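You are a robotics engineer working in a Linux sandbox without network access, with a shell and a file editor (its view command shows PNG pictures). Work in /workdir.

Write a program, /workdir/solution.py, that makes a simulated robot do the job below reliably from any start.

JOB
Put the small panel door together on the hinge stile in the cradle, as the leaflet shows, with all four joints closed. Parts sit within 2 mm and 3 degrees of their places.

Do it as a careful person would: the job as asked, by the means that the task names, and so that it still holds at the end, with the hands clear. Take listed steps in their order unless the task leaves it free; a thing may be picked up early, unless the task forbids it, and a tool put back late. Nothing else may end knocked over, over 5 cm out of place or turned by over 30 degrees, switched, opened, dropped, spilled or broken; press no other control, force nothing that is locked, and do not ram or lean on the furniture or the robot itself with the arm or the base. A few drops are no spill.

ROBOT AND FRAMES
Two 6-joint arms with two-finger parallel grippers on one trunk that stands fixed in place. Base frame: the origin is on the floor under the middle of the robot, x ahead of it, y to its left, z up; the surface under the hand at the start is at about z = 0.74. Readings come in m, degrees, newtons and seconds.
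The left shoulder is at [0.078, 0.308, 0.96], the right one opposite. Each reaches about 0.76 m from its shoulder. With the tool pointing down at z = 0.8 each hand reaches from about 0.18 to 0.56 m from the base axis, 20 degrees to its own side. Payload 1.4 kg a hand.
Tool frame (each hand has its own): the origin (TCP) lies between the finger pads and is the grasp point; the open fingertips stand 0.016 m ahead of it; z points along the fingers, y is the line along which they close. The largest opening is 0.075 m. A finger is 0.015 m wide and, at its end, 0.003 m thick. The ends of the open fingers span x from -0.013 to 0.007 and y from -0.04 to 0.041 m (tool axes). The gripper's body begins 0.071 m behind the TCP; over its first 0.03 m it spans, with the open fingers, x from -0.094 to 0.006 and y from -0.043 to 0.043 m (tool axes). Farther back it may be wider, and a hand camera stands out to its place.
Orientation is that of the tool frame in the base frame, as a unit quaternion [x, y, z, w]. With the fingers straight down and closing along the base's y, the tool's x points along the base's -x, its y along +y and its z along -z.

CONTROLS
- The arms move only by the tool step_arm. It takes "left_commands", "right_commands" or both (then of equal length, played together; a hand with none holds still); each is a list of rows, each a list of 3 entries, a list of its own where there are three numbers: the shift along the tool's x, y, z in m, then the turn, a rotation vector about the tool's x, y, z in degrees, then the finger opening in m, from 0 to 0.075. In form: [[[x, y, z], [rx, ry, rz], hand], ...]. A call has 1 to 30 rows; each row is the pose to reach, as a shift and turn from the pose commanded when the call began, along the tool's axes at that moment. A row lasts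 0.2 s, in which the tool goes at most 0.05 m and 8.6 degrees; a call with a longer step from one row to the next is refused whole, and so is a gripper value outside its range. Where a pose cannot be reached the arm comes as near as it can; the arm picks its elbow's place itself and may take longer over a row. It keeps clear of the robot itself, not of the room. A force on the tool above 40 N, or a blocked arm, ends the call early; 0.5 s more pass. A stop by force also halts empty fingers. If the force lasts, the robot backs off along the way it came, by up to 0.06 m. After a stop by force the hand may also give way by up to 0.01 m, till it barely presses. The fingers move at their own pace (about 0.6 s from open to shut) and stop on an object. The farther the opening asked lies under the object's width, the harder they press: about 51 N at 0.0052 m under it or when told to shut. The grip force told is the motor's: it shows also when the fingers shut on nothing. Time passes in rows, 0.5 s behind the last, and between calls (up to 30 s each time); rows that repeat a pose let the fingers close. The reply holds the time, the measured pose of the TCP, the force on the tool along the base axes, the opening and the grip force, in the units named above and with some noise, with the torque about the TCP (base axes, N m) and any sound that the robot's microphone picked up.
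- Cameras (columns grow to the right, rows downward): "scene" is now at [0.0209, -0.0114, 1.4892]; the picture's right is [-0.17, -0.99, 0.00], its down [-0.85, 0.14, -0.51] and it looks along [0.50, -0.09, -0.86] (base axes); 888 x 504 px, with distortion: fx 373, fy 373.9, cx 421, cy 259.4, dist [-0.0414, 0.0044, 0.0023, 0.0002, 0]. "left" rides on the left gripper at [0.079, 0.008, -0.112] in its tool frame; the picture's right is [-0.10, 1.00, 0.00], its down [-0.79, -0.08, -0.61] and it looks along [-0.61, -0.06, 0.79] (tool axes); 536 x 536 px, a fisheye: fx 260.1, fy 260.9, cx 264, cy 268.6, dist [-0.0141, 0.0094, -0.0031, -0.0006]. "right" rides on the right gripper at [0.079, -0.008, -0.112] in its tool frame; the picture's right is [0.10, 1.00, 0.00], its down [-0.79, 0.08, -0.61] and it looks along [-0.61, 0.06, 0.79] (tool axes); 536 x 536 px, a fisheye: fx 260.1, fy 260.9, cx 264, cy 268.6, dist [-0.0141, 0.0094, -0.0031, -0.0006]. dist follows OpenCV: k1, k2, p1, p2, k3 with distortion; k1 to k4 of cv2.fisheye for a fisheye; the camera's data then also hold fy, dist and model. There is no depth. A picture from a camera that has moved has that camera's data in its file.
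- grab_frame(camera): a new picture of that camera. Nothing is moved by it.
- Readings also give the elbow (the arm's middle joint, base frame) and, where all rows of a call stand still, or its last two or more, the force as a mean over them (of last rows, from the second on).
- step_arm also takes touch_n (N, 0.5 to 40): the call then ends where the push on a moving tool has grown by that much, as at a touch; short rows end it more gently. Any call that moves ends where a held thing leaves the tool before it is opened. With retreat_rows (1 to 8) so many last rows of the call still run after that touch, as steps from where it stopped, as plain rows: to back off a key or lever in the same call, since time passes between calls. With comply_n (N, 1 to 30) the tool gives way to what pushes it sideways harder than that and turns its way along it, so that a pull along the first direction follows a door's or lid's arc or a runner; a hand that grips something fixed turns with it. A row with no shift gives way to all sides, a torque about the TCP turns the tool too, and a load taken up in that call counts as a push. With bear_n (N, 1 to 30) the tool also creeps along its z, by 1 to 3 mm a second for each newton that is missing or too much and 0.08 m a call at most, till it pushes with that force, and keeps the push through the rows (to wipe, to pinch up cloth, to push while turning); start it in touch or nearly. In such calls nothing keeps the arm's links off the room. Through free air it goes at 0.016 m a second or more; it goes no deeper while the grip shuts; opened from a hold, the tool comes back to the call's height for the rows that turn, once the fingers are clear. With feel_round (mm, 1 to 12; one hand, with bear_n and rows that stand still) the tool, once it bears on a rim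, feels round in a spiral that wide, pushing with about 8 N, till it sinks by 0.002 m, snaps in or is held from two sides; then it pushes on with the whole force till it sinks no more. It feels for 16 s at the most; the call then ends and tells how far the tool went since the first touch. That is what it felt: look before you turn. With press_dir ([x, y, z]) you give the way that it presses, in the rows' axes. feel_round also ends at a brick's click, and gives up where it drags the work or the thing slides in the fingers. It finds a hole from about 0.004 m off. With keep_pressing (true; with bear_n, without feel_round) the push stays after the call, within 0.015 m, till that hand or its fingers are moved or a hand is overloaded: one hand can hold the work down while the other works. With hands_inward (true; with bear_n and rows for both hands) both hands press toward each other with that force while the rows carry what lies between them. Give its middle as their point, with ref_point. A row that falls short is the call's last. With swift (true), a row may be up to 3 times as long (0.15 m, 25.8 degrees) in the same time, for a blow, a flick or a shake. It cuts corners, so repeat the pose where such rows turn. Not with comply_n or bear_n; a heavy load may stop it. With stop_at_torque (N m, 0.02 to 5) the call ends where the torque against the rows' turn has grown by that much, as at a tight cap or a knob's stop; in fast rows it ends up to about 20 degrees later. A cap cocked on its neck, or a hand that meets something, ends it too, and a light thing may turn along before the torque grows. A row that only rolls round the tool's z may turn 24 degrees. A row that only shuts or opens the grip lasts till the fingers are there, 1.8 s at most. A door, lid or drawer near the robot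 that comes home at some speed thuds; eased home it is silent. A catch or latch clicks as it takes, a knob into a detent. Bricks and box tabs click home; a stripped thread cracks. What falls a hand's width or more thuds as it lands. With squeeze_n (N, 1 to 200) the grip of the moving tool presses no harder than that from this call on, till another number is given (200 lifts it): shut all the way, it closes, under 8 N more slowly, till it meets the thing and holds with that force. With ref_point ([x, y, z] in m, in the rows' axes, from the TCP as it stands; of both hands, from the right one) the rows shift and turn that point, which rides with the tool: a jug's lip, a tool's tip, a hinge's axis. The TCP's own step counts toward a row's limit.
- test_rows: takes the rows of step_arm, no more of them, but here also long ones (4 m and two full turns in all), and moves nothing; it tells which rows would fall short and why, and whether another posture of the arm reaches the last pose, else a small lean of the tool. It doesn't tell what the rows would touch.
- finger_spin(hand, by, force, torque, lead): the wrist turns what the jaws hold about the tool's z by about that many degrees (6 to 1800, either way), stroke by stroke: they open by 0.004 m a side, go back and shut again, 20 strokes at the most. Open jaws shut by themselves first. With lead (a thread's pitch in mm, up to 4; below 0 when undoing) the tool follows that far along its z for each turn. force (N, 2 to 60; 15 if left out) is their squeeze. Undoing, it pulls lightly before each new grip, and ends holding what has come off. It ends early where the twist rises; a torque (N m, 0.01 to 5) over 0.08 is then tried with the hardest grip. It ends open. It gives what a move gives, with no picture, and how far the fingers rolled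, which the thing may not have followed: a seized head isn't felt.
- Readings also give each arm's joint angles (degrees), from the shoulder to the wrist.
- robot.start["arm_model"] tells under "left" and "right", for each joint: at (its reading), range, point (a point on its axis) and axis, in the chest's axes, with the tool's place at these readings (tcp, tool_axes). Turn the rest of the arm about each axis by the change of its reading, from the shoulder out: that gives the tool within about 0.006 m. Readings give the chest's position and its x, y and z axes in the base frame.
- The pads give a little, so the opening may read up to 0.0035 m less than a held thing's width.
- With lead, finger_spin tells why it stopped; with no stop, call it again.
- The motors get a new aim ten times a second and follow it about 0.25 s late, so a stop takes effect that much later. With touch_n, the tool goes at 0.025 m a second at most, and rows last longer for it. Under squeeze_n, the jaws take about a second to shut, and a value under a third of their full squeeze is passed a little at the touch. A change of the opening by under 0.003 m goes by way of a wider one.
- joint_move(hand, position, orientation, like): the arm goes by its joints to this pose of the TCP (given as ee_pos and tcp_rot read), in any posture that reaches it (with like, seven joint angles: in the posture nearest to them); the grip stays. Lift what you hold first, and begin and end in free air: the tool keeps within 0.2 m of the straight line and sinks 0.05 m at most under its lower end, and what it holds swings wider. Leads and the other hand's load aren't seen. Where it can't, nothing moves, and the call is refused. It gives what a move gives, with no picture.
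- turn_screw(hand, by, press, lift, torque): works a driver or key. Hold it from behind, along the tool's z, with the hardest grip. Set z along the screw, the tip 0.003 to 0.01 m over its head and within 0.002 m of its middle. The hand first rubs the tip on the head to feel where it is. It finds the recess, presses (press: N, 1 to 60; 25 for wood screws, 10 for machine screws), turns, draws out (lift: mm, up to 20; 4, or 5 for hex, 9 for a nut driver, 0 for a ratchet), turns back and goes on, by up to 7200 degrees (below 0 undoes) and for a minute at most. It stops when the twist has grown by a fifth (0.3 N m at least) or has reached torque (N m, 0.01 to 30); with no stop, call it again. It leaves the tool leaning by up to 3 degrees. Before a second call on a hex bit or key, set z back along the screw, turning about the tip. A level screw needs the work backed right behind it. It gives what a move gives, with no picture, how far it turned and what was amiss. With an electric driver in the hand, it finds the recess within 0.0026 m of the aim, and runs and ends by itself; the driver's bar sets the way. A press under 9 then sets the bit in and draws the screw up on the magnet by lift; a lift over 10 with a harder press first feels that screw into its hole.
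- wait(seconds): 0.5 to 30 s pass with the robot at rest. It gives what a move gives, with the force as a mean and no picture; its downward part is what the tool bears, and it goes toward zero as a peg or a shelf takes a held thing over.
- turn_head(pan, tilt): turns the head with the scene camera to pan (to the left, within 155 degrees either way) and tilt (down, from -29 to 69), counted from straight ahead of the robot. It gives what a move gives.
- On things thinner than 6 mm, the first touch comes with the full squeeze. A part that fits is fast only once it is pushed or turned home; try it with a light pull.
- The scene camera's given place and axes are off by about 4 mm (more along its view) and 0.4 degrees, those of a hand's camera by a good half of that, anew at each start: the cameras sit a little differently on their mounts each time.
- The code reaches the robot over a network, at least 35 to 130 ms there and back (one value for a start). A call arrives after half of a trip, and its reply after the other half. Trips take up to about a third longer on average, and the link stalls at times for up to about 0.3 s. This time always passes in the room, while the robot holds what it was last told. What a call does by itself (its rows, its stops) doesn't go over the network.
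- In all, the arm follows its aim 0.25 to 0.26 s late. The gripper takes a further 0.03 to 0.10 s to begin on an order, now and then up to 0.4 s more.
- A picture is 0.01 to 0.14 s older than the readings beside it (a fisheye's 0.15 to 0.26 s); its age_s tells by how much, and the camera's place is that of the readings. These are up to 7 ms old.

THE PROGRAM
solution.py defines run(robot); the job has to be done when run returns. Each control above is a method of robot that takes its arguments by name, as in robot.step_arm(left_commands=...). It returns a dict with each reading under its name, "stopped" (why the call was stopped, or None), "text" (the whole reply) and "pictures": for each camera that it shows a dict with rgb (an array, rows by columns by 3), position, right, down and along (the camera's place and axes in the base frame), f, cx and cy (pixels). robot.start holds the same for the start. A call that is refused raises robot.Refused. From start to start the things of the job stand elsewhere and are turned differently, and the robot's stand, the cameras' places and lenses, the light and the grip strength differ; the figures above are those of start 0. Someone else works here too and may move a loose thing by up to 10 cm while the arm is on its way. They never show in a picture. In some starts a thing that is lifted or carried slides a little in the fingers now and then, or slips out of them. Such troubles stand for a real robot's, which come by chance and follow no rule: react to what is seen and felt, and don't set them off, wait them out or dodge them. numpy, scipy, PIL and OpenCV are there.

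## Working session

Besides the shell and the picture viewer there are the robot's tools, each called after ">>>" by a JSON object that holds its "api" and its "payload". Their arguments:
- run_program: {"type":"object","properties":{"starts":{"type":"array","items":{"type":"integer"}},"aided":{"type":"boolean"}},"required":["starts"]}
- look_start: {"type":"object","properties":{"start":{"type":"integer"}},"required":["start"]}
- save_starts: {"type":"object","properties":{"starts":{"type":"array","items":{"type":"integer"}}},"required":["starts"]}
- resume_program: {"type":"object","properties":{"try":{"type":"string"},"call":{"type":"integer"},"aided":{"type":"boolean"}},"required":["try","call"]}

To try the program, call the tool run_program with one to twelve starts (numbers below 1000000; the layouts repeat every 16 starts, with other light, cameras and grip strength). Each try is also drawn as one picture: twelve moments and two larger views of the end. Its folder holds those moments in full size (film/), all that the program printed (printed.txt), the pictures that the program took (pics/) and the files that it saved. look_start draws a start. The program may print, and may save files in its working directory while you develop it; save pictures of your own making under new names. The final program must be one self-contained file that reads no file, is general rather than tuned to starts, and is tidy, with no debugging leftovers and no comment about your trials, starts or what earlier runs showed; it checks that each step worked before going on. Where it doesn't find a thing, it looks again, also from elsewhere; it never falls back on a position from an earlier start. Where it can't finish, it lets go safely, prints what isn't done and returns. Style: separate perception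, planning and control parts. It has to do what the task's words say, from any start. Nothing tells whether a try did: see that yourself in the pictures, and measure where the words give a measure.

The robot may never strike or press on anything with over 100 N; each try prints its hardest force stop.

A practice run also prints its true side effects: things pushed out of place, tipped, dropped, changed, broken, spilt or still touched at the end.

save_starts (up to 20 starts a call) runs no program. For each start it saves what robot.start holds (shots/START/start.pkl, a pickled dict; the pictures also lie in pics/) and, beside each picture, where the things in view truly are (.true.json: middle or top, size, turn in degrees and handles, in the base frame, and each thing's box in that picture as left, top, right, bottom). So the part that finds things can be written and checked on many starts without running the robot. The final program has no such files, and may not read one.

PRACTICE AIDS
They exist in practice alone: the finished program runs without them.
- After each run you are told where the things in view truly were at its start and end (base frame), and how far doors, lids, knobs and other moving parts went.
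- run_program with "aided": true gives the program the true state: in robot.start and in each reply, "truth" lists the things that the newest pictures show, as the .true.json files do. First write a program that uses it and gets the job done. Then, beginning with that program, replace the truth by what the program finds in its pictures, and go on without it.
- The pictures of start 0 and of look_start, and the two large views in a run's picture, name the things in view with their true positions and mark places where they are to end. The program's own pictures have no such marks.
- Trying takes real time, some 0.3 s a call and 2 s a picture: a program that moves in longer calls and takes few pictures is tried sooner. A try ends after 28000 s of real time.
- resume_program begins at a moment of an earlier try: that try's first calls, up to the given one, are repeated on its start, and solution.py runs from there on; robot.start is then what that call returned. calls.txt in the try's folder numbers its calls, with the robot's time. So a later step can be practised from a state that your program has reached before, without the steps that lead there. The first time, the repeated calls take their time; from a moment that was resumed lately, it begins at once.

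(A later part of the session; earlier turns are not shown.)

```bash
cd /workdir/dev; cat p7_plan.py p9_job.py
```

```text
# ======================================================================================================
# Planning: clearance and paths
# ======================================================================================================

def part_balls(shape):
    """Balls along the rim of each of a part's flat blocks."""
    centres, radii = [], []
    for lo, hi in shape.blocks:
        r = (hi[1] - lo[1]) / 2
        xs, zs = (np.linspace(lo[k] + r, hi[k] - r, 2 + int((hi[k] - lo[k] - 2 * r) / (18 * MM))) for k in (0, 2))
        rim = [(x, 0, z) for x, z in itertools.product(xs, zs) if x in xs[[0, -1]] or z in zs[[0, -1]]]
        centres += rim
        radii += [r] * len(rim)
    return np.array(centres), np.array(radii)


def gaps(centres, radii, other_centres, other_radii):
    """Least gap between each of a stack of ball sets and one other set."""
    squared = (centres ** 2).sum(-1)[..., None] + (other_centres ** 2).sum(-1) - 2 * centres @ other_centres.T
    return (np.sqrt(np.maximum(squared, 0)) - radii[:, None] - other_radii).min((-1, -2))


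class Space:
    """The room that one arm has, with a given finger opening and load, among bodies and the other arm."""

    TIP_LEEWAY = 6 * MM
    TRUNK = Body('trunk', Shape([box(70, 70, (850, 1600)), box((-200, 165), 458, (785, 868)),
                                 box((0, 130), (235, 365), (850, 960)), box((0, 130), (-365, -235), (850, 960))]), np.eye(4))

    def __init__(self, calibration, bench, bodies, width, load=None, other=None):
        self.calibration, self.bench, self.bodies = calibration, bench, list(bodies)
        self.other, self.load = other, load
        self.centres, self.radii = hand_balls(width)
        self.tips = np.flatnonzero((self.centres[:, 2] > 0))
        if load is not None:
            centres, radii = part_balls(load.shape)
            self.centres, self.radii = np.vstack([self.centres, apply(load.T, centres)]), np.concatenate([self.radii, radii])

    def balls(self, q):
        calibration = self.calibration
        links, radii = arm_balls(calibration.side, q + calibration.bend(q))
        centres = np.concatenate([place(calibration.tool(q), self.centres), apply(calibration.base, links)], 1)
        return centres.astype(np.float32), np.concatenate([self.radii, radii]).astype(np.float32)

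    def clearance(self, q):
        """Least gap to anything for each of a stack of postures."""
        return np.concatenate([np.zeros(0)] + [self._clearance(q[i:i + 300]) for i in range(0, len(q), 300)])

    def _clearance(self, q):
        centres, radii = self.balls(q)
        height = self.bench.distance(centres) - radii
        height[:, self.tips] += self.TIP_LEEWAY
        gap = height.min(1)
        own = len(self.radii)
        gap = np.minimum(gap, (np.linalg.norm(centres[:, :own] - centres[:, own, None], axis=-1) - radii[:own] - radii[own]).min(1))
        for body in self.bodies + [self.TRUNK]:
            balls = np.r_[:own, own + 4:len(radii)] if body is self.TRUNK else slice(None)
            gap = np.minimum(gap, (body.distance(centres[:, balls]) - radii[balls]).min(1))
        return gap if self.other is None else np.minimum(gap, gaps(centres, radii, *self.other) - 14 * MM)

    def rate(self, poses):
        """Joint angles, joint slack in degrees and clearance for each of a stack of tool poses."""
        q = self.calibration.joints(poses)
        room, gap = self.calibration.slack(q), np.full(len(q), -1.0)
        gap[room > 0] = self.clearance(q[room > 0])
        return q, room, gap

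    def way_out(self, q, margin):
        """Postures, from q on, along the straight line that best leads into the open; a part in a seat goes up."""
        tool, first = self.calibration.tool(q), self.clearance(q[None])[0]
        back, reaches = -tool[:3, 2], np.arange(0, 0.17 if self.load else 0.11, 0.005)
        ways = [UP] if self.load and first < 0 else [back, unit(UP + back + 1e-3 * EX), UP, unit(UP - EX)]
        best = -np.inf, q[None]
        for direction in ways if first < margin else []:
            way, room, gap = self.rate(np.array([shifted(tool, reach * direction) for reach in reaches]))
            way[0], gap[0], room[0] = q, first, 1
            count = np.cumprod((room > 0) & ((gap > first - 2 * MM) | (len(ways) == 1))).sum()
            gap = np.minimum(gap[:count], margin)
            best = max(best, (gap.sum() + gap.max() * (len(reaches) - count), way[:gap.argmax() + 1]), key=lambda option: option[0])
        return best[1]

    def path(self, start, goal, margin):
        """Postures to pass on a clear way: straight out of a tight start, through the open, and straight into a tight goal."""
        out, back = self.way_out(start, margin), self.way_out(goal, margin)[::-1]
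        crossing = (self._crossing(out[-1], back[0], margin, self._safety)
                    or self._crossing(out[-1], back[0], margin - 0.01, self.clearance))
        if not crossing:
            raise Trouble(f'there is no clear way for the {self.calibration.side} arm')
        return [*out[1::2], out[-1], *crossing, *back[1:-1:2], goal]

    def _safety(self, q):
        """The clearance, which for a loaded hand also counts how far the load is from leaving the bench."""
        if not self.load:
            return self.clearance(q)
        return np.minimum(self.clearance(q), self.bench.inside((self.calibration.tool(q) @ self.load.T)[:, :3, 3]) - 0.03)

    def _crossing(self, start, goal, margin, clearance):
        """Postures to pass on a clear way, if one is found; close to its ends the way may be as tight as they are."""
        ends = np.array([start, goal])
        tight, spots = clearance(ends) - 2 * MM, self.calibration.tool(ends)
        weights = np.array([1, 1, 0.7, 0.5, 0.4, 0.25])

        def clear(a, b):
            q = np.linspace(a, b, 2 + int(np.abs((b - a) * weights).sum() / (2.5 * DEG)))
            tools = self.calibration.tool(q)
            away = np.linalg.norm(tools[:, None, :3] - spots[:, :3], axis=-2) @ [0.05, 0.05, 0.05, 1]
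            return (clearance(q) >= np.minimum(margin, (tight + 0.25 * away).min(1))).all()

        if clear(start, goal):
            return [goal]
        trees = [[(start, None)], [(goal, None)]]
        for attempt in range(1000):
            grown, met = trees[attempt % 2], trees[1 - attempt % 2]
            if attempt % 6 < 4:
                T = self.calibration.tool(grown[RANDOM.integers(len(grown))][0])
                aim = self.calibration.joints(nudged(T, RANDOM.normal([-.04, 0, .07, 0, 0, 0], [.06, .06, .06, .25, .25, .25])))
            else:
                aim = RANDOM.uniform(np.array([-60, -30, 50, -70, 20, -110]) * DEG, np.array([70, 50, 160, 80, 160, 110]) * DEG)
            if self.calibration.slack(aim) < 2:
                continue
            near = min(grown, key=lambda node: np.linalg.norm((node[0] - aim) * weights))
            aim = near[0] + (aim - near[0]) * min(1, 30 * DEG / np.linalg.norm((aim - near[0]) * weights))
            if not clear(near[0], aim):
                continue
            grown.append((aim, near))
            far = min(met, key=lambda node: np.linalg.norm((node[0] - aim) * weights))
            if clear(aim, far[0]):
                way = self._trace(grown[-1])[::-1] + self._trace(far)
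                return self._shorten(way[::-1] if attempt % 2 else way, clear)
        return []

    @staticmethod
    def _trace(node):
        way = []
        while node is not None:
            way.append(node[0])
            node = node[1]
        return way

    @staticmethod
    def _shorten(way, clear):
        kept, i = [], 0
        while i < len(way) - 1:
            i = next(j for j in range(len(way) - 1, i, -1) if j == i + 1 or clear(way[i], way[j]))
            kept.append(way[i])
        return kept


def viewpoint(space, current, targets, hiders, merit, margin, distance=(0.13, 0.3)):
    """The merit and the posture for the best look at the target points; merit rates a stack of camera positions."""
    calibration, count, middle = space.calibration, 6000, targets.mean(0)
    sight = RANDOM.normal(size=(count, 3))
    sight[:, 2] = -np.abs(sight[:, 2]) + 0.1
    sight /= np.linalg.norm(sight, axis=1, keepdims=True)
    eyes = middle - sight * RANDOM.uniform(distance[0], distance[1] + 0.15, (count, 1))
    down = np.cross(sight, np.cross(UP + 0.8 * EX + 0.7 * RANDOM.normal(size=(count, 3)), sight))
    down /= np.linalg.norm(down, axis=1, keepdims=True)
    askew = Rotation.from_rotvec(RANDOM.uniform([-0.65, -0.35, 0], [-0.25, 0.35, 0], (count, 3))).as_matrix()
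    cameras = np.tile(np.eye(4), (count, 1, 1))
    cameras[:, :3, :3], cameras[:, :3, 3] = np.stack([np.cross(down, sight), down, sight], -1) @ askew, eyes
    q, room, gap = space.rate(cameras @ inv(calibration.mount))
    local = (targets - eyes[:, None]) @ cameras[:, :3, :3]
    local /= np.linalg.norm(local, axis=-1, keepdims=True)
    framed = (local[..., 2] > np.cos(53 * DEG)) & (local[..., 1] < -0.14 + 0.35 * np.maximum(np.abs(local[..., 0]) - 0.35, 0))
    score = (merit(eyes) + 4 * framed.mean(1) + 0.03 * np.minimum(room, 15) - 0.25 * np.abs(q - current).sum(1) / np.pi
             - 8 * np.maximum(np.linalg.norm(eyes - middle, axis=1) - distance[1], 0))
    order = [i for i in np.argsort(-np.nan_to_num(score, nan=-99)) if room[i] > 5 and gap[i] > margin][:250]
    hidden = [np.any([body.hides(eyes[i], targets) for body in hiders], 0).mean() for i in order]
    return max(((score[i] - 6 * share, q[i]) for i, share in zip(order, hidden)), key=lambda found: found[0], default=(-np.inf, None))


# ======================================================================================================
# The job
# ======================================================================================================

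class Job:
    """Decides what to do next from what is seen, until the door is together."""

    HEAD_POSES = [(0, 56), (25, 52), (-25, 52), (0, 66), (0, 42)]
    ROUNDS, SETBACKS = 60, 20
    CLOSED, SURE = 1.3 * MM, 3.0

    def __init__(self, robot):
        self.robot, self.arms = robot, {side: Arm(robot, side) for side in SIDES}
        self.sight = Sight(robot, self.arms)
        self.hands, self.head, self.retries = Hands(self.arms, self.sight), None, 0
        globals()['JOB'] = self  #D

    def survey(self):
        """Finds all things, from the head if it can, else with the hands' cameras."""
        sight, free = self.sight, [arm for arm in self.arms.values() if not arm.load]
        for arm in free:
            self.hands.park(arm)
        for head in self.HEAD_POSES:
            if head != self.head:
                self.robot.turn_head(pan=head[0], tilt=head[1])
                self.head = head
            sight.take_stock([sight.overview()])
            if not sight.missing():
                return
        if sight.named('cradle') and len(free) == 2:
            for spot in itertools.product((0.62, 0.4), (0, 0.25, -0.25), [TABLE_Z]):
                area = spot + np.array(list(itertools.product((-0.1, 0.1), (-0.1, 0.1), [0])))
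                with contextlib.suppress(Trouble):
                    sight.take_stock(self.hands.peek(free, area, lambda eyes: 4 * directions(eyes - spot)[:, 2], (0.25, 0.35), room=0.08).views)
                if not sight.missing():
                    return
        raise Trouble(f'cannot find the {" and the ".join(sight.missing())}')

    def calibrate(self, arm):
        """Looks at the cradle from three sides to learn how the arm differs from its readings."""
        cradle, s = self.sight.named('cradle'), SIDES[arm.side]
        for direction in ([-1, 0.5 * s, 2.5], [-0.3, 1.2 * s, 1], [-1, -0.1 * s, 0.6]):
            self.hands.peek([arm], cradle.corners, lambda eyes: 4 * directions(eyes - cradle.T[:3, 3]) @ unit(direction), (0.2, 0.33))

    def find_anew(self, part):
        """Looks at the spot from two sides and finds the part's pose afresh."""
        middle, views = part.T[:3, 3], [self.sight.scene]
        for side in (1, -1):
            slant = unit(UP + 0.8 * side * unit(np.cross(UP, part.T[:3, part.shape.bounds[1].argmax()]) + 1e-3 * EX))
            fit = self.hands.peek(self.arms.values(), part.corners, lambda eyes: 4 * directions(eyes - middle) @ slant, (0.17, 0.26), room=0.03)
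            views = fit.views + views
        found = self.sight.discover(part.name, views, (middle, 0.12))
        if found is None:
            raise Trouble(f'the {part.name} was lost from sight')
        found.doubtful = False
        return found

    def find_groove(self, part):
        """Looks at a part's narrow faces until it is clear which is grooved. Returns whether it lies as it was thought to."""
        for face in (1, -1) * (part.shape in GROOVE_AXES):
            normal, middle = face * part.groove_frame[:3, 0], apply(part.groove_frame, 0.0235 * face * EX)
            if normal[2] > -0.5 and abs(part.groove) < self.SURE:
                targets = apply(part.groove_frame, [(0.0235 * face, 0, z) for z in np.linspace(-0.05, 0.05, 9)])
                fit = self.hands.peek(self.arms.values(), targets, lambda eyes: 0.9 * (eyes - middle) @ normal / ((eyes - middle) ** 2).sum(1),
                                      (0.11, 0.2), [part])
                if not self.sight.confirms(part, fit):
                    return False
        return True

    def inspect(self, part):
        """Looks closely at a loose part until its stance and its grooved side are clear."""
        try:
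            if part.doubtful or not self.find_groove(part):
                part = self.find_anew(part)
                self.find_groove(part)
        except Trouble:
            self.sight.forget(part.name)
            raise
        part.face_groove()
        if part.shape is not PANEL: note('groove', part.name, round(part.groove, 1), 'true', true_groove(self, part))  #D

    def next_task(self):
        """The parts that may go in next, their seats, and the later parts that are in the door too early, topmost first."""
        cradle, task, above = self.sight.named('cradle').T, ([], [], {}), {}
        for shape, ends in ((STILE, (0,)), (PANEL, (0,)), (RAIL, (-1, 1))):
            loose, seats, entered = [body for body in self.sight.bodies + self.sight.loads() if body.shape is shape], [], {}
            for seat in (Seat.in_door(shape, cradle, end) for end in ends):
                part = next((part for part in loose if part in self.sight.bodies and seat.holds(part.T, seat.top - 8 * MM)), None)
                if part:
                    loose.remove(part)
                    entered[part] = seat
                else:
                    seats.append(seat)
            proud = [part for part, seat in entered.items() if shape is not STILE and not seat.holds(part.T)]
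            if proud and not above and not self.sight.loads():
                task = proud[:1], [entered[proud[0]].rest_of_way(proud[0].T)], {}
            elif seats:
                task = loose, seats, above
            above = {**above, **entered}
        return task

    def calibrations(self):
        for arm in self.arms.values():
            arm.calibration.correct()
        return {side: arm.calibration for side, arm in self.arms.items()}

    def planner(self, part, seats):
        holder = next(((arm.side, Grip(inv(arm.load.T), arm.girth, 0)) for arm in self.arms.values() if arm.load), None)
        return Planner(self.calibrations(), self.sight.bench, self.sight.besides(part), part, seats, holder, self.hands.mishaps)

    def close_joints(self):
        """Measures how high each end of the plain stile stands over its place, and presses it home where it is proud."""
        stile, cradle = self.sight.named('stile'), self.sight.named('cradle')
        seat, middle = Seat.in_door(STILE, cradle.T), apply(cradle.T, 0.06 * UP)
        targets, front = apply(cradle.T, list(itertools.product((-0.14, 0.14), [-0.01], (-0.02, 0.15)))), unit(0.35 * UP - cradle.T[:3, 1])
        for force in (8, 12, 16, 20, 0):
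            stile.cov = spread([8, 4, 12], [4, 7, 3], cradle.T) if stile.doubtful else spread([1.5, 1.5, 3], 1.2)
            fit = self.hands.peek(self.arms.values(), targets, lambda eyes: 5 * directions(eyes - middle) @ front, (0.18, 0.26), [stile])
            heights = seat.offsets(stile.T)[:, 2]
            note('JOINTS', heights / MM, fit.support(stile), tru(self.hands, stile))  #D
            stile.doubtful = not self.sight.confirms(stile, fit)
            if stile.doubtful or not seat.holds(stile.T, seat.top - 8 * MM):
                raise Trouble('the stile is not seen in its place on top of the door')
            if heights.max() < self.CLOSED:
                return
            if force:
                spot = apply(stile.T @ inv(seat.nearest(stile.T)) @ seat.home, [0.09 * (2 * heights.argmax() - 1), 0, 0.0225])
                self.hands.press(*pressing(self.calibrations(), self.sight.bench, self.sight.bodies, spot), force)
        raise Trouble(f'a joint is still open by {heights.max() / MM:.1f} mm')

    def put_down(self, part, rise=RISE):
        steps = self.planner(part, []).put_down(rise)
        if not steps:
            raise Trouble(f'there is no place to put the {part.name} down')
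        self.hands.follow(part, steps)

    def advance(self):
        """Brings one part to its place, or a step nearer to it. Returns whether the door is together."""
        self.survey()
        for arm in reversed(self.arms.values()):
            if len(arm.calibration.postures) < 2 and not self.sight.loads():
                self.calibrate(arm)
        for part in self.sight.bodies + [arm.load for arm in self.arms.values() if arm.load]:
            part.face_groove()
        held = next(iter(self.sight.loads()), None)
        parts, seats, in_the_way = self.next_task()
        if parts and not held and not seats[0].entered:
            for part in parts:
                self.inspect(part)
            parts, seats, in_the_way = self.next_task()
        if not parts and not held:
            self.close_joints()
            return True
        if held:
            self.retries += 1
            wanted = self.retries % 3 and not in_the_way and any(part.name == held.name for part in parts)
            steps = wanted and self.planner(held, seats).plan().steps
            note('HOLDING', held.name, bool(steps))  #D
            self.hands.follow(held, steps) if steps else self.put_down(held)
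            return False
        self.retries = 0
        for part, seat in in_the_way.items():
            note('TAKING OUT', part.name)  #D
            self.put_down(part, seat.top + 5 * MM)
            return False
        parts = [part for part in parts if not lies_under(part, self.sight.besides(part))] or parts
        plans = [(self.planner(part, seats).plan(), part) for part in parts]
        plans = [(plan, part) for plan, part in plans if plan.steps]
        if not plans:
            parts[0].doubtful = True
            raise Trouble(f'found no way to bring the {parts[0].name} to its place')
        plan, part = min(plans, key=lambda option: option[0].merit)
        note('PLAN', part.name, say(plan, part, self.sight.named('cradle').T))  #D
        self.hands.follow(part, plan.steps)
        checkpoint(self, f'done{_calls()}')  #D
        return False

    def recover(self):
        """Gets the hands clear after a step went wrong."""
        for arm in sorted(self.arms.values(), key=lambda arm: bool(arm.load)):
            arm.synchronise()
            with contextlib.suppress(Trouble, self.robot.Refused):
                self.hands.withdraw(arm)
                if arm.load:
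                    self.hands.check_load(arm)

    def attempt(self):
        """Works on until the door is together or too much has gone wrong. Returns whether it is together."""
        setbacks = 0
        for _ in range(self.ROUNDS):
            try:
                if self.advance():
                    return True
            except (Trouble, self.robot.Refused) as trouble:
                note('TROUBLE', trouble)  #D
                print(f'Setback: {trouble}.')
                self.recover()
                setbacks += 1
                if setbacks > 7: return False  #D
                if setbacks > self.SETBACKS:
                    break
        return False

    def retire(self):
        """Leaves whatever is still in a hand on the bench, and takes the hands away."""
        for load in self.sight.loads():
            try:
                self.put_down(load)
            except (Trouble, self.robot.Refused):
                self.recover()
        for arm in self.arms.values():
            with contextlib.suppress(Trouble, self.robot.Refused):
                if arm.load:
                    self.hands.set_down_here(arm)
                self.hands.park(arm)

    def left_undone(self):
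        if not self.sight.named('cradle'):
            return 'the cradle was not found, so nothing is fitted'
        seats = [Seat.in_door(shape, self.sight.named('cradle').T, end) for shape, end in ((RAIL, -1), (RAIL, 1), (PANEL, 0), (STILE, 0))]
        loose = [name for name in ('rail 1', 'rail 2', 'panel', 'stile')
                 if not (part := self.sight.named(name)) or not any(seat.holds(part.T) for seat in seats)]
        return f'not in place: {", ".join(loose)}' if loose else 'the joints were not seen to be closed'

    def work(self):
        for arm in self.arms.values():
            arm.synchronise()
            with contextlib.suppress(Trouble, self.robot.Refused):
                arm.play([PARKED])
        done = self.attempt()
        self.retire()
        print('The door is together and its joints are closed.' if done else f'The door is not finished; {self.left_undone()}.')


def run(robot):
    Job(robot).work()
```

```bash
cd /workdir/dev; sed -n 1,250p p7z_steps.py
```

```text
# ======================================================================================================
# Planning: how to hold a part and bring it to its place
# ======================================================================================================

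Grip = collections.namedtuple('Grip', 'T width opening askew', defaults=[None])
Approach = collections.namedtuple('Approach', 'poses widths rise merit')
Plan = collections.namedtuple('Plan', 'merit steps')
NO_PLAN = Plan(-np.inf, [])
RISE = 0.032


class Grips:
    """All ways to hold a shape by two opposite faces: the tool's pose in the shape's frame, the width and the firmness."""

    PAD = np.array([(x, 0, z) for x in (-6, 0, 5) for z in (14, 10, 6, 2, -2, -6)]) * MM
    TIP = np.array([(-8, 0, 16), (7, 0, 16)]) * MM

    def __init__(self, shape):
        half, e, columns = shape.blocks[0, 1], np.eye(3), []
        centres, radii = hand_balls(OPEN)
        solid = centres[:, 2] < -0.07
        for axis in np.flatnonzero(half < 0.03):
            a, b = (axis + 1) % 3, (axis + 2) % 3
            ticks = [np.linspace(-1, 1, 5 if half[k] < 0.03 else 7 if half[k] < 0.06 else 13) * (half[k] - min(8 * MM, 0.4 * half[k])) for k in (a, b)]
            spots = np.array([pose(None, u * e[a] + v * e[b]) for u, v in itertools.product(*ticks)])
            turns = np.array([frame((0, 0, 0), np.cos(turn) * e[a] + np.sin(turn) * e[b], flip * e[axis])
                              for turn, flip in itertools.product(np.arange(0, 360, 7.5) * DEG, (1, -1))])
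            stack = backed((spots[:, None] @ turns).reshape(-1, 4, 4), 8 * MM)
            covered = (np.abs(place(stack, self.PAD)) < half).all(-1).mean(1)
            room = (Body('part', shape, np.eye(4)).distance(place(stack, centres[solid])) - radii[solid]).min(1)
            keep = (covered > 0.45) & (room > 9 * MM)
            kinds = axis * len(turns) + np.tile(np.arange(len(turns)), len(spots))
            firmness = covered - 1 - 4 * np.linalg.norm(stack[:, :3, 3], axis=1)
            shallow = (np.abs(place(stack, self.TIP)) < half - 2.5 * MM).all((1, 2))
            columns.append([v[keep] for v in (stack, np.full(len(stack), 2 * half[axis]), firmness, kinds, shallow)])
        self.poses, self.widths, self.firmness, self.kinds, self.shallow = map(np.concatenate, zip(*columns))

    def including(self, grip):
        """A copy with one more grip at its end."""
        more = copy.copy(self)
        for name, value in dict(poses=grip.T, widths=grip.width, firmness=0, kinds=-1, shallow=False).items():
            setattr(more, name, np.concatenate([getattr(self, name), [value]]))
        return more

    def shortlist(self, merit, reaches=1):
        """The best usable grip for each direction of the hand and each of so many reaches along the part."""
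        order = np.argsort(-merit)[:np.isfinite(merit).sum()]
        kinds = 3 * self.kinds + (reaches > 1) * np.sign(np.round(self.poses[:, :3, 3].sum(1) / 0.12))
        return order[np.unique(kinds[order], return_index=True)[1]]


def backed(poses, distance):
    """Tool poses drawn back along their own z."""
    return poses @ pose(None, -distance * UP)


def raised(poses, height):
    return pose(None, height * UP) @ poses


def touching(spot, y, roll, tilt):
    """The tool's pose with its fingertips on a level face at the spot, tilted about y and rolled by so many degrees."""
    T = backed(frame(spot, -UP, y) @ pose(rot(EY * tilt * DEG) @ rot(UP * roll * DEG)), 0.016)
    return raised(T, spot[2] - apply(T, np.array(list(itertools.product((-8, 7), (-3, 3), (16,)))) * MM)[:, 2].min())


def pressing(calibrations, bench, bodies, spot):
    """The side and the tool pose with which the spot is best pressed from above."""
    options = []
    for side, calibration in calibrations.items():
        across = np.cross(UP, spot - [0.06, 0.3 * SIDES[side], 0])
        tools = np.array([touching(spot, across, roll, tilt) for roll in (0, -45, 45) for tilt in range(0, -71, -7)])
        _, room, gap = Space(calibration, bench, bodies, 0).rate(np.concatenate([raised(tools, 0.008), raised(tools, 0.03)]))
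        room, gap = room.reshape(2, -1).min(0), gap.reshape(2, -1).min(0)
        merit = np.where((room > 2) & (gap > 3 * MM), np.minimum(room, 10) / 40 - tools[:, 2, 2], -np.inf)
        options.append((merit.max(), side, tools[merit.argmax()]))
    merit, side, T = max(options, key=lambda option: option[0])
    if not np.isfinite(merit):
        raise Trouble('no hand reaches the spot to press on')
    return side, T


def over_bench(bench, tools):
    """Whether the fingertips are off the bench and the camera looks over it, for each of a stack of tool poses."""
    camera, tips = place(tools, np.array([CAMERA_BALLS[-1, :3], 0.015 * UP])).swapaxes(0, 1)
    return (camera[:, 2] > TABLE_Z + 0.018) & (bench.distance(tips) > 0)


def ease(calibration, bench, bodies, tools, widths, rise=RISE):
    """How easily an arm takes or leaves a part with the tool at each of the poses: merit, at best 0, and finger opening."""
    shape = tools.shape[:-2]
    tools, widths = tools.reshape(-1, 4, 4), np.broadcast_to(widths, shape).ravel()
    merit, opening = np.full(len(tools), -np.inf), np.zeros(len(tools))
    index = np.flatnonzero(over_bench(bench, tools))
    index = index[calibration.room(raised(tools[index], rise)) > 1]
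    tools = tools[index]
    q = calibration.joints(np.stack([tools, raised(tools, rise), backed(tools, 0.02), backed(tools, 0.04)], 1))
    room = calibration.slack(q).min(1)
    for width in np.unique(widths):
        rows = np.flatnonzero((room > 1) & (widths[index] == width))
        shut = Space(calibration, bench, bodies, width).clearance(q[rows, 0])
        rows, shut = rows[shut > 2 * MM], shut[shut > 2 * MM]
        for spare in (14 * MM, 9 * MM, 5.5 * MM):
            gap = np.minimum(shut, Space(calibration, bench, bodies, width + 2 * spare).clearance(q[rows].reshape(-1, 6)).reshape(-1, 4).min(1))
            value = np.sqrt(np.minimum(room[rows] / 12, 1)) + 2 * np.sqrt(np.clip(np.minimum(gap, spare) / (11 * MM), 0, 1)) - 3
            better = (gap > 2 * MM) & (value > merit[index[rows]])
            merit[index[rows[better]]], opening[index[rows[better]]] = value[better], width + 2 * spare
            rows, shut = rows[gap < np.minimum(shut, 9 * MM)], shut[gap < np.minimum(shut, 9 * MM)]
    return merit.reshape(shape), opening.reshape(shape)


def in_sight(tools, mount, points):
    """For each of a stack of tool poses, the share of the points that its camera sees past the fingers."""
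    cameras = tools @ mount
    local = directions((points - cameras[:, None, :3, 3]) @ cameras[:, :3, :3])
    return ((local[..., 2] > np.cos(54 * DEG)) & (local[..., 1] < -0.12 + 0.6 * np.maximum(np.abs(local[..., 0]) - 0.2, 0))).mean(1)


class Seat:
    """Where a part is to be set down: its pose, the two feet that lead the way, and their heights in mm on the way down.

    short lists the heights at which it may be let go; below the height guided, it cannot fall out any more.
    """

    def __init__(self, home, axes, feet, heights, flips=(), short=(0,), snug=True):
        self.home, self.axes, self.feet, self.heights = home, axes[:3, :3], apply(axes, feet), np.array(heights) * MM
        self.goals = [home] + [home @ pose(rot(axis * np.pi)) for axis in flips]
        self.short, self.snug, self.top, self.entered = short, snug, self.heights.max(), False
        self.guided = 1.3 * max(short) + 9 * MM

    @classmethod
    def in_door(cls, shape, cradle, end=0):
        home = cradle @ HOMES[shape][end > 0]
        if shape is RAIL:
            return cls(home, cradle, [(end * 0.1175, 0, -0.022)] * 2, [(28, 28), (17, 17), (9, 9), (0, 0)], [EX])
        if shape is PANEL:
            return cls(home, cradle, [(-0.1, 0, -0.007), (0.1, 0, -0.007)],
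                       [(145, 145), (131, 131), (122, 126), (112, 120), (108, 110), (60, 60), (13, 13), (0, 0)], [EX, EY, UP], (0, 0.012, 0.025, 0.04, 0.055))
        return cls(home, cradle, [(-0.1175, 0, 0.11), (0.1175, 0, 0.11)], [(29, 29), (26, 31), (17, 25), (17, 17), (9, 9), (0, 0)], [UP])

    @classmethod
    def at_rest(cls, shape, T):
        """On the bench, or in a slot of the panel rest if the part is above the bench there."""
        floor = (shape.corners @ T[2, :3]).min()
        if T[2, 3] + floor < TABLE_Z + 2 * MM:
            return cls(T, pose(None, T[:3, 3]), [floor * UP] * 2, [(20, 20), (0, 0)], snug=False)
        depth = 22 if shape is PANEL else 12
        return cls(T, T, [(-0.06, 0, floor), (0.06, 0, floor)], [(depth + 7, depth + 7), (depth - 5, depth + 2), (depth - 6, depth - 6), (0, 0)])

    def rest_of_way(self, T):
        """This seat for a part at T that is on its way in already."""
        rest, now = copy.copy(self), self.offsets(T)[:, 2]
        rest.heights = np.vstack([now, self.heights[(self.heights < now - 2 * MM).all(1) | ~self.heights.any(1)]])
        rest.goals, rest.top, rest.entered = [self.nearest(T)], now.max(), True
        rest.short = [short for short in self.short if short < max(now.min() - 0.01, MM)]
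        return rest

    def nearest(self, T):
        return min(self.goals, key=lambda goal: apart(goal, T)[1])

    def offsets(self, T):
        """Where each foot of a part at T is from its place, along the seat's axes."""
        return (apply(T @ inv(self.nearest(T)), self.feet) - self.feet) @ self.axes

    def pose(self, goal, offsets):
        """The part's pose at which its feet have these offsets."""
        moves, span = np.asarray(offsets) @ self.axes.T, self.feet[1] - self.feet[0]
        turn = np.cross(span, moves[1] - moves[0]) / max(span @ span, 1e-6)
        return shifted(turned(goal, turn, self.feet.mean(0)), moves.mean(0))

    def holds(self, T, height=3.5 * MM):
        """Whether a part at T is in this seat and no higher than that."""
        offsets = self.offsets(T)
        return apart(self.nearest(T), T)[1] < 8 * DEG and np.abs(offsets[:, :2]).max() < 6 * MM and offsets[:, 2].max() < height


class Planner:
    """Chooses arm, grip and steps in between that bring one part from where it is to one of the fittings."""

    GRIPS = {shape: Grips(shape) for shape in (RAIL, PANEL, STILE)}
    DETOUR, SCOOPS = 0.8, np.array([17, 30, 42, 52]) * DEG

    def __init__(self, calibrations, bench, bodies, part, seats, holder=None, mishaps=()):
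        """holder is the side and the grip, if the part is in a hand already; mishaps are sides and tool poses that failed."""
        self.calibrations, self.bench, self.bodies, self.part = calibrations, bench, bodies, part
        self.holder, self.mishaps = holder, mishaps
        self.grips = self.GRIPS[part.shape] if holder is None else self.GRIPS[part.shape].including(holder[1])
        self.flat = part.shape is PANEL and abs(part.T[2, 1]) > 0.7 and holder is None
        self.rise = 0 if any(seat.entered for seat in seats) else RISE
        self.approaches = [Approach(self.grips.poses, self.grips.widths, 0, np.zeros(len(self.grips.poses)))]
        self.approaches += [self._scoop(angle) for angle in self.SCOOPS if self.flat]
        self.fits = {side: self._fits(side, seats) for side in calibrations}

    def _scoop(self, angle):
        """No hand gets level with a lying panel, so the fingers come tipped down by an angle; the panel swings into line on lifting."""
        tips = np.array([turned(np.eye(4), way * angle * EX, 4 * MM * UP) for way in (-1, 1)])
        poses = self.grips.poses @ tips[1 * (self.grips.poses[:, :3, 1] @ self.part.T[2, :3] > 0)]
        width = (24 * np.tan(angle) + 6 / np.cos(angle)) * MM
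        centres, radii = hand_balls(width + 11 * MM)
        clear = (self.part.at(np.eye(4)).distance(place(poses, centres)) - radii).min(1) > MM
        return Approach(poses, np.full(len(poses), width), 0.2 * np.sin(angle) - 0.02, np.where(clear, -0.6 * angle, -np.inf))

    def _ease(self, side, T, chosen=slice(None), rise=RISE, approach=None):
        """Merit and opening for the chosen grips, with the part at T or at each of a stack of poses."""
        poses, widths, extra, merit = approach or self.approaches[0]
        tools = T[..., None, :, :] @ poses[chosen]
        easy, opening = ease(self.calibrations[side], self.bench, self.bodies, tools, widths[chosen], rise + extra)
        return easy + merit[chosen] - self.distrust(side, tools), opening

    def _taking(self, side, T, chosen=slice(None)):
        """For each approach, the merits and openings for taking the part with the chosen grips."""
        return np.stack([self._ease(side, T, chosen, self.rise, approach) for approach in self.approaches], 1)

    def distrust(self, side, tools):
        """A penalty for each of a stack of tool poses, which grows with the mishaps at poses like it."""
        count = sum((np.linalg.norm(tools[..., :3, 3] - T[:3, 3], axis=-1) < 0.045) & ((tools[..., :3, :3] * T[:3, :3]).sum((-1, -2)) > 1 + 2 * np.cos(20 * DEG))
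                    for failed, T in self.mishaps if failed == side)
        return 0.35 * count ** 2

    def _takes(self, side):
        if self.holder is None:
            return self._taking(side, self.part.T)[0].max(0)
        merit = np.full(len(self.grips.poses), -np.inf)
        merit[-1] = 0 if side == self.holder[0] else -np.inf
        return merit

    def _fits(self, side, seats):
        """For each grip, the merit of fitting the part with it and the step that does so."""
        calibration, merits, steps = self.calibrations[side], [], []
        if not seats:
            return np.full(len(self.grips.poses), -np.inf), []
        for seat in seats:
            for goal, short in itertools.product(seat.goals, seat.short):
                merit, opening = self._ease(side, raised(goal, short), rise=seat.top + 4 * MM - short)
                seen = in_sight(goal @ self.grips.poses, calibration.mount, np.linspace(*seat.feet, 3) + 0.01 * UP)
                merits.append(merit + 0.7 * (seen - 1) + self.grips.firmness - 25 * short)
                steps.append((seat, goal, short, opening))
        return np.max(merits, 0), [('fit', side, *steps[k][:3], steps[k][3][i]) for i, k in enumerate(np.argmax(merits, 0))]

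    def _grip(self, i, opening):
        return Grip(self.grips.poses[i], self.grips.widths[i], opening)

    def _take(self, side, i):
        merits, openings = self._taking(side, self.part.T, [i])[..., 0]
        k = merits.argmax()
        grip = self._grip(i, openings[k])._replace(askew=self.approaches[k].poses[i] if k else None)
        return 'take', side, grip, self.rise + self.approaches[k].rise

    def _onward(self, places):
        """For each of a stack of resting poses, the merit of taking the part from there straight to its place."""
```

```bash
cd /workdir/dev; sed -n 250,480p p7z_steps.py
```

```text
        """For each of a stack of resting poses, the merit of taking the part from there straight to its place."""
        best = np.full(len(places), -np.inf)
        for side, (merit, _) in self.fits.items():
            chosen = self.grips.shortlist(np.where(self.grips.shallow, merit, -np.inf), 3)
            best = np.maximum(best, (self._ease(side, places, chosen)[0] + merit[chosen]).max(1, initial=-np.inf))
        return best

    def _resting_places(self):
        """Poses at which the part can be left: on the bench, or in its slot in the panel rest."""
        shape, places = self.part.shape, []
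        if shape is not PANEL:
            count = 2500
            stances = [stance(shape, roll, 90) for roll in (0, 180)] + ([stance(shape)] if shape is STILE else [stance(shape, roll, 90) for roll in (90, 270)])
            spots = RANDOM.uniform([0.28, -0.5, 0], [0.64, 0.55, 0], (count, 3))
            poses = spun(np.array(stances)[RANDOM.integers(len(stances), size=count)], RANDOM.uniform(0, 2 * np.pi, count), spots)
            inside = self.bench.inside(place(poses, shape.corners[0])).min(1)
            places += list(poses[np.minimum(self.room(poses), inside) > 0.025][:300])
        for rest in self.bodies:
            if rest.shape is PANEL_REST and shape is not RAIL:
                places += [rest.T @ pose(rot(UP * turn), SLOTS[shape] + along * EX) for turn in (0, np.pi) for along in (0, -0.03, 0.03)]
        return np.array(places).reshape(-1, 4, 4)

    def room(self, poses):
        """The gap between the part at each of the poses and the other things."""
        centres, radii = part_balls(self.part.shape)
        points = place(poses, centres).astype(np.float32)
        return (np.min([body.distance(points) for body in self.bodies], 0) - radii).min(1)

    def worth(self, places):
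        """How good each of a stack of poses, all in the part's present stance, is for going on from."""
        grips, tools = self.grips, self.part.T @ self.grips.poses
        if self.part.shape is PANEL:
            chosen = RANDOM.permutation(np.flatnonzero(np.isfinite(self.approaches[-1].merit) & grips.shallow))[:500]
        else:
            usable = (np.abs(tools[:, 2, 1]) < 0.5) & over_bench(self.bench, tools) & grips.shallow
            chosen = grips.shortlist(np.where(usable, grips.firmness, -np.inf), 3)
        taking = np.max([self._taking(side, places, chosen)[0].max((0, 2), initial=-np.inf) for side in self.calibrations], 0)
        return taking - 2 if self.flat else np.maximum(self._onward(places), taking - 2)

    def _direct(self, takes):
        best = NO_PLAN
        for side, merit in takes.items():
            total = merit + self.fits[side][0]
            i = total.argmax()
            if total[i] > best.merit:
                best = Plan(total[i], [self._take(side, i), self.fits[side][1][i]])
        return best

    def _relay(self, takes, dead_end):
        """Puts the part down where it can be taken with a better grip; dead_end is the merit of a place where it can't."""
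        places, best = self._resting_places(), NO_PLAN
        onward = np.maximum(self._onward(places), dead_end - 10 * np.linalg.norm(places[:, :2, 3] - [0.4, 0.2], axis=1))
        for side, merit in takes.items():
            chosen = self.grips.shortlist(merit + self.grips.firmness)
            if len(chosen) and len(places):
                lay, release = self._ease(side, places, chosen)
                total = (merit + self.grips.firmness)[chosen] + lay + onward[:, None] - self.DETOUR
                k, j = np.unravel_index(total.argmax(), total.shape)
                if total[k, j] > best.merit:
                    best = Plan(total[k, j], [self._take(side, chosen[j]),
                                              ('fit', side, Seat.at_rest(self.part.shape, places[k]), places[k], 0, release[k, j])])
        return best

    def _hand_over(self, takes, giver, taker):
        """Passes the part through the air to the other hand, which fits it."""
        grips, merit, count = self.grips, takes[giver], 1200
        first, second = grips.shortlist(merit + grips.firmness, 2), grips.shortlist(self.fits[taker][0], 2)
        if not len(first) or not len(second):
            return NO_PLAN
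        centres, radii = hand_balls(0.05)
        room = np.array([gaps(place(grips.poses[second], centres), radii, apply(grips.poses[i], centres), radii) for i in first])
        pairs = np.where(room > 22 * MM, 30 * np.minimum(room - 0.04, 0), -np.inf) + (merit + grips.firmness)[first, None] + self.fits[taker][0][second]
        rows, columns = np.unravel_index(np.argsort(-pairs, axis=None)[:min(np.isfinite(pairs).sum(), 300)], pairs.shape)
        if not len(rows):
            return NO_PLAN
        picks = RANDOM.integers(len(rows), size=20 * count)
        first, second, merits = first[rows[picks]], second[columns[picks]], pairs[rows[picks], columns[picks]] - self.DETOUR
        places = np.tile(np.eye(4), (len(picks), 1, 1))
        places[:, :3, :3] = Rotation.random(len(picks), random_state=RANDOM).as_matrix()
        places[:, :3, 3] = RANDOM.uniform([0.06, -0.12, 0.9], [0.17, 0.12, 1.1], (len(picks), 3)) + self.bench.overhang(0 * UP) * EX
        both = [(self.calibrations[side], places @ grips.poses[chosen], grips.widths[chosen]) for side, chosen in ((giver, first), (taker, second))]
        usable = np.flatnonzero(np.min([c.room(tools) for c, tools, _ in both], 0) > 8)[:count]
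        usable = usable[self.room(places[usable]) > 0.04]
        merits = merits[usable] + sum(ease(c, self.bench, self.bodies, tools[usable], widths[usable], 0.01)[0] for c, tools, widths in both)
        for k, total in sorted(zip(usable, merits), key=lambda item: -item[1])[:60]:
            (centres, radii), (other, other_radii) = (Space(c, None, [], 0.05).balls(c.joints(tools[k:k + 1])) for c, tools, _ in both)
            if gaps(centres, radii, other[0], other_radii)[0] > 22 * MM:
                i, j = first[k], second[k]
                return Plan(total, [self._take(giver, i), ('hand_over', giver, places[k], self._grip(j, grips.widths[j] + 0.028)),
                                    self.fits[taker][1][j]])
        return NO_PLAN

    def put_down(self, rise):
        """Any way to leave the part somewhere; if it is not in a hand yet, it is first lifted by so much."""
        self.rise = rise
        takes = {side: self._takes(side) for side in self.calibrations}
        plans = [self._relay(takes, -20)]
        if not plans[0].steps:
            seats = [Seat.at_rest(self.part.shape, T) for T in self._resting_places()[-12:]]
            self.fits = {side: self._fits(side, seats) for side in self.calibrations}
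            plans += [self._hand_over(takes, *sides) for sides in itertools.permutations(self.calibrations)]
        return max(plans, key=lambda plan: plan.merit).steps[self.holder is not None:]

    def plan(self):
        takes = {side: self._takes(side) for side in self.calibrations}
        plans = [self._direct(takes)]
        if self.rise and plans[0].merit < -2:
            plans.append(self._relay(takes, -5))
        if self.rise and max(plan.merit for plan in plans) < -3:
            plans += [self._hand_over(takes, *sides) for sides in itertools.permutations(self.calibrations)]
        best = max(plans, key=lambda plan: plan.merit)
        if self.holder is None and self.rise and (max(merit.max() for merit in takes.values()) < -0.8 or not best.steps):
            best = Slider(self).improve(best)
        return Plan(best.merit, best.steps[self.holder is not None:])


class Slider:
    """Plans how to slide a lying part under the fingertips to where it can be taken, on a grid of shifts and turns."""

    STEP, COST = np.array([0.015, 0.015, 15 * DEG]), np.array([2.5, 2.5, 0.25])
    TILTS = (0, -20, -32, -39, -43)  # Tilted farther, the fingers touch with their smooth backs instead of their pads.

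    def __init__(self, planner):
        self.planner, self.part = planner, planner.part
        self.size = np.array([37, 57, 15] if self.part.shape is RAIL else [61, 121, 1])  # The longer parts don't turn under two fingertips.
        self.moves = (np.indices(self.size).reshape(3, -1).T - self.size // 2) * self.STEP
        self.places, self.here = self._moved(self.moves), len(self.moves) // 2
        self.least_room = min(planner.room(self.part.T[None])[0] - MM, 6 * MM)

    def _moved(self, moves):
        return spun(np.tile(self.part.T, (len(moves), 1, 1)), moves[:, 2], moves * [1, 1, 0])

    def _space(self, side, width):
        return Space(self.planner.calibrations[side], self.planner.bench, self.planner.bodies, width)

    def _top(self, offset):
        """The point of the part's upper face at a level offset from its middle."""
        column = self.part.T[:3, 3] + offset + np.outer(np.arange(0.06, -0.06, -0.5 * MM), UP)
        return column[np.argmax(self.part.distance(column) < 0)]

    def _passable(self):
        """The places at which the part lies free and safe on the bench, and a fingertip can get at it."""
        planner, half = self.planner, self.part.shape.blocks[0, 1]
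        cells = np.flatnonzero(planner.bench.inside(self.places[:, :3, 3]) > (0.008 if self.part.shape is PANEL else 0.045))
        cells = cells[planner.room(self.places[cells]) > self.least_room]
        passable, top = np.arange(len(self.places)) == self.here, self._top(0 * UP)[2]
        for along, tilt, side in itertools.product((0, 0.6, -0.6), (-43, -30, -10), SIDES):
            cells = cells[~passable[cells]]
            spots = place(self.places[cells], along * np.diag(half)[[half.argmax()]])[:, 0] * [1, 1, 0]
            headings = np.arctan2(spots[:, 1] - 0.3 * SIDES[side], spots[:, 0] - 0.06)
            tools = spun(np.tile(np.eye(4), (len(cells), 1, 1)), headings, spots) @ touching((top + 2 * MM) * UP, EY, 0, tilt)
            _, room, gap = self._space(side, 0).rate(tools)
            passable[cells] = (room > 1) & (gap > 5 * MM)
        return passable

    def _spread(self, values, passable):
        """For each place, the best of the values less the cost of sliding to where it holds."""
        costs = np.linalg.norm(np.moveaxis(np.indices((3, 3, 3)) - 1, 0, -1) * self.STEP * self.COST, axis=-1)
        values = np.maximum(values, -99).reshape(self.size)
        for _ in range(self.size.max() + 15):
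            values = np.where(passable.reshape(self.size), ndimage.grey_dilation(values, structure=-costs, mode='nearest'), -99)
        return values.ravel()

    def _values(self):
        """For each place, the merit of having the part there: to take it, or to slide it on."""
        passable = self._passable()
        cost = -self._spread(np.where(np.arange(len(passable)) == self.here, 0.0, -99), passable)
        cells = np.flatnonzero(cost < 50)
        if self.part.shape is PANEL:
            cells = cells[self.planner.bench.overhang(self.places[cells, :3, 3]) > -0.04]
        cells = cells[np.argsort(RANDOM.exponential(size=len(cells)) * np.exp(4 * cost[cells]))[:400]]
        worth = np.full(len(passable), -np.inf)
        worth[[*cells, self.here]] = self.planner.worth(self.places[[*cells, self.here]])
        return worth, self._spread(worth, passable)

    def _fingertips(self, side, width):
        """Tool poses, in the part's frame, that put the tips of the open or shut fingers on its top, and how far off its middle."""
        T, half = self.part.T, self.part.shape.blocks[0, 1]
        axis, outward = unit(T[:3, half.argmax()] * [1, 1, 0]), unit((T[:3, 3] - [0.06, 0.3 * SIDES[side], 0]) * [1, 1, 0])
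        across = np.cross(axis, UP) * np.sign(np.cross(axis, UP) @ outward + 1e-9)
        breadth, length = np.abs(across @ T[:3, :3]) @ half, 0.8 * half.max() - 0.47 * width
        spots = [along * length * axis - near * max(breadth - 0.014, 0) * across for along in (0, -1, 1) for near in (0, 0.7, 1.15)]
        skews = (0,) if breadth < 0.02 else (0, -20, 20) if breadth < 0.04 else range(-75, 76, 30)
        turns = ([(np.cross(UP, across), skew, roll) for skew in skews for roll in (0, 180)] if width else
                 [(np.cross(UP, outward), 0, roll) for roll in (0, -45, 45, -75, 75, -105, 105)])
        choices = [(spot, turn, tilt) for spot, turn, tilt in itertools.product(map(self._top, spots), turns, self.TILTS)
                   if abs(turn[2]) in (0, 45, 180) or tilt >= -20]
        tools = np.array([touching(spot, rot(UP * skew * DEG) @ y, roll, tilt) for spot, (y, skew, roll), tilt in choices])
        off_middle = np.array([np.linalg.norm((choice[0] - T[:3, 3])[:2]) for choice in choices]) / half.max()
        _, room, gap = self._space(side, width).rate(np.concatenate([tools, raised(tools, 0.02)]))
        usable = ((room > 1) & (gap > 5 * MM)).reshape(2, -1).all(0)
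        return inv(T) @ tools[usable], off_middle[usable]

    def _drag(self, side, width, values):
        """The best single slide; the part can be turned only under two fingertips apart."""
        planner, (hands, off_middle) = self.planner, self._fingertips(side, width)
        near = np.linalg.norm(self.moves[:, :2], axis=1) < (0.2 if width else 0.14)
        values = np.where(near & ((width > 0) | (self.moves[:, 2] == 0)), values, -np.inf)
        cells = np.argsort(-values)[:np.isfinite(values).sum()]
        reached = planner.calibrations[side].room(self.places[cells[:2500], None] @ hands).max(1, initial=0) > 1
        cells = cells[:2500][reached]
        if not len(cells):
            return NO_PLAN
        trails = np.stack([self._moved(s * self.moves[cells]) for s in np.linspace(0, 1, 9)], 1)
        free = np.flatnonzero(planner.room(trails.reshape(-1, 4, 4)).reshape(len(cells), -1).min(1) > self.least_room)[:250]
        cells, tools = cells[free], trails[free][:, None] @ hands[:, None]
        room = planner.calibrations[side].room(np.concatenate([tools, raised(tools[:, :, -1:], 0.02)], 2)).min(-1)
        supported = planner.bench.inside(tools[:, :, -1, :3, 3]) > 0.3 * width
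        comfort = np.where((room > 1) & supported, np.sqrt(np.clip(room / 12, 0, 1)) - 1 - (0.5 if width else 1) * off_middle, -np.inf)
        comfort -= 2.5 * planner.distrust(side, self.part.T @ hands)
        choice = np.argsort(-comfort - RANDOM.uniform(0, 0.3, comfort.shape), axis=1)[:, :8]
        tools, comfort = tools[np.arange(len(cells))[:, None], choice], np.take_along_axis(comfort, choice, 1)
        comfort[self._space(side, width).rate(tools.reshape(-1, 4, 4))[2].reshape(tools.shape[:3]).min(-1, initial=1) < 5 * MM] = -np.inf
        if not np.isfinite(comfort).any():
            return NO_PLAN
        total = values[cells, None] + 0.4 * comfort - planner.DETOUR * (1 if width else 1.3)
        k, j = np.unravel_index(total.argmax(), total.shape)
        return Plan(total[k, j], [('drag', side, tools[k, j], width)])

    def improve(self, plan):
        """A slide, if that leads to something better than the plan."""
        if self.part.corners[:, 2].max() > TABLE_Z + 0.075:
            return plan
        worth, prospects = self._values()
        toppling = 1 + 5 * (np.abs(self.part.T[2, 0]) > 0.8 and self.part.shape is RAIL)
        costs = np.linalg.norm(self.moves * self.COST, axis=1)
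        values = np.maximum(worth - toppling * costs, prospects - self.planner.DETOUR - 0.3 * costs)
        values[(prospects < prospects[self.here] + 0.03) | (prospects < -50)] = -np.inf
        drag = max((self._drag(side, width, values) for side in SIDES for width in (0.055, 0)), key=lambda option: option.merit)
        return drag if drag.merit > max(plan.merit, worth[self.here] if plan.steps else -np.inf) else plan
```

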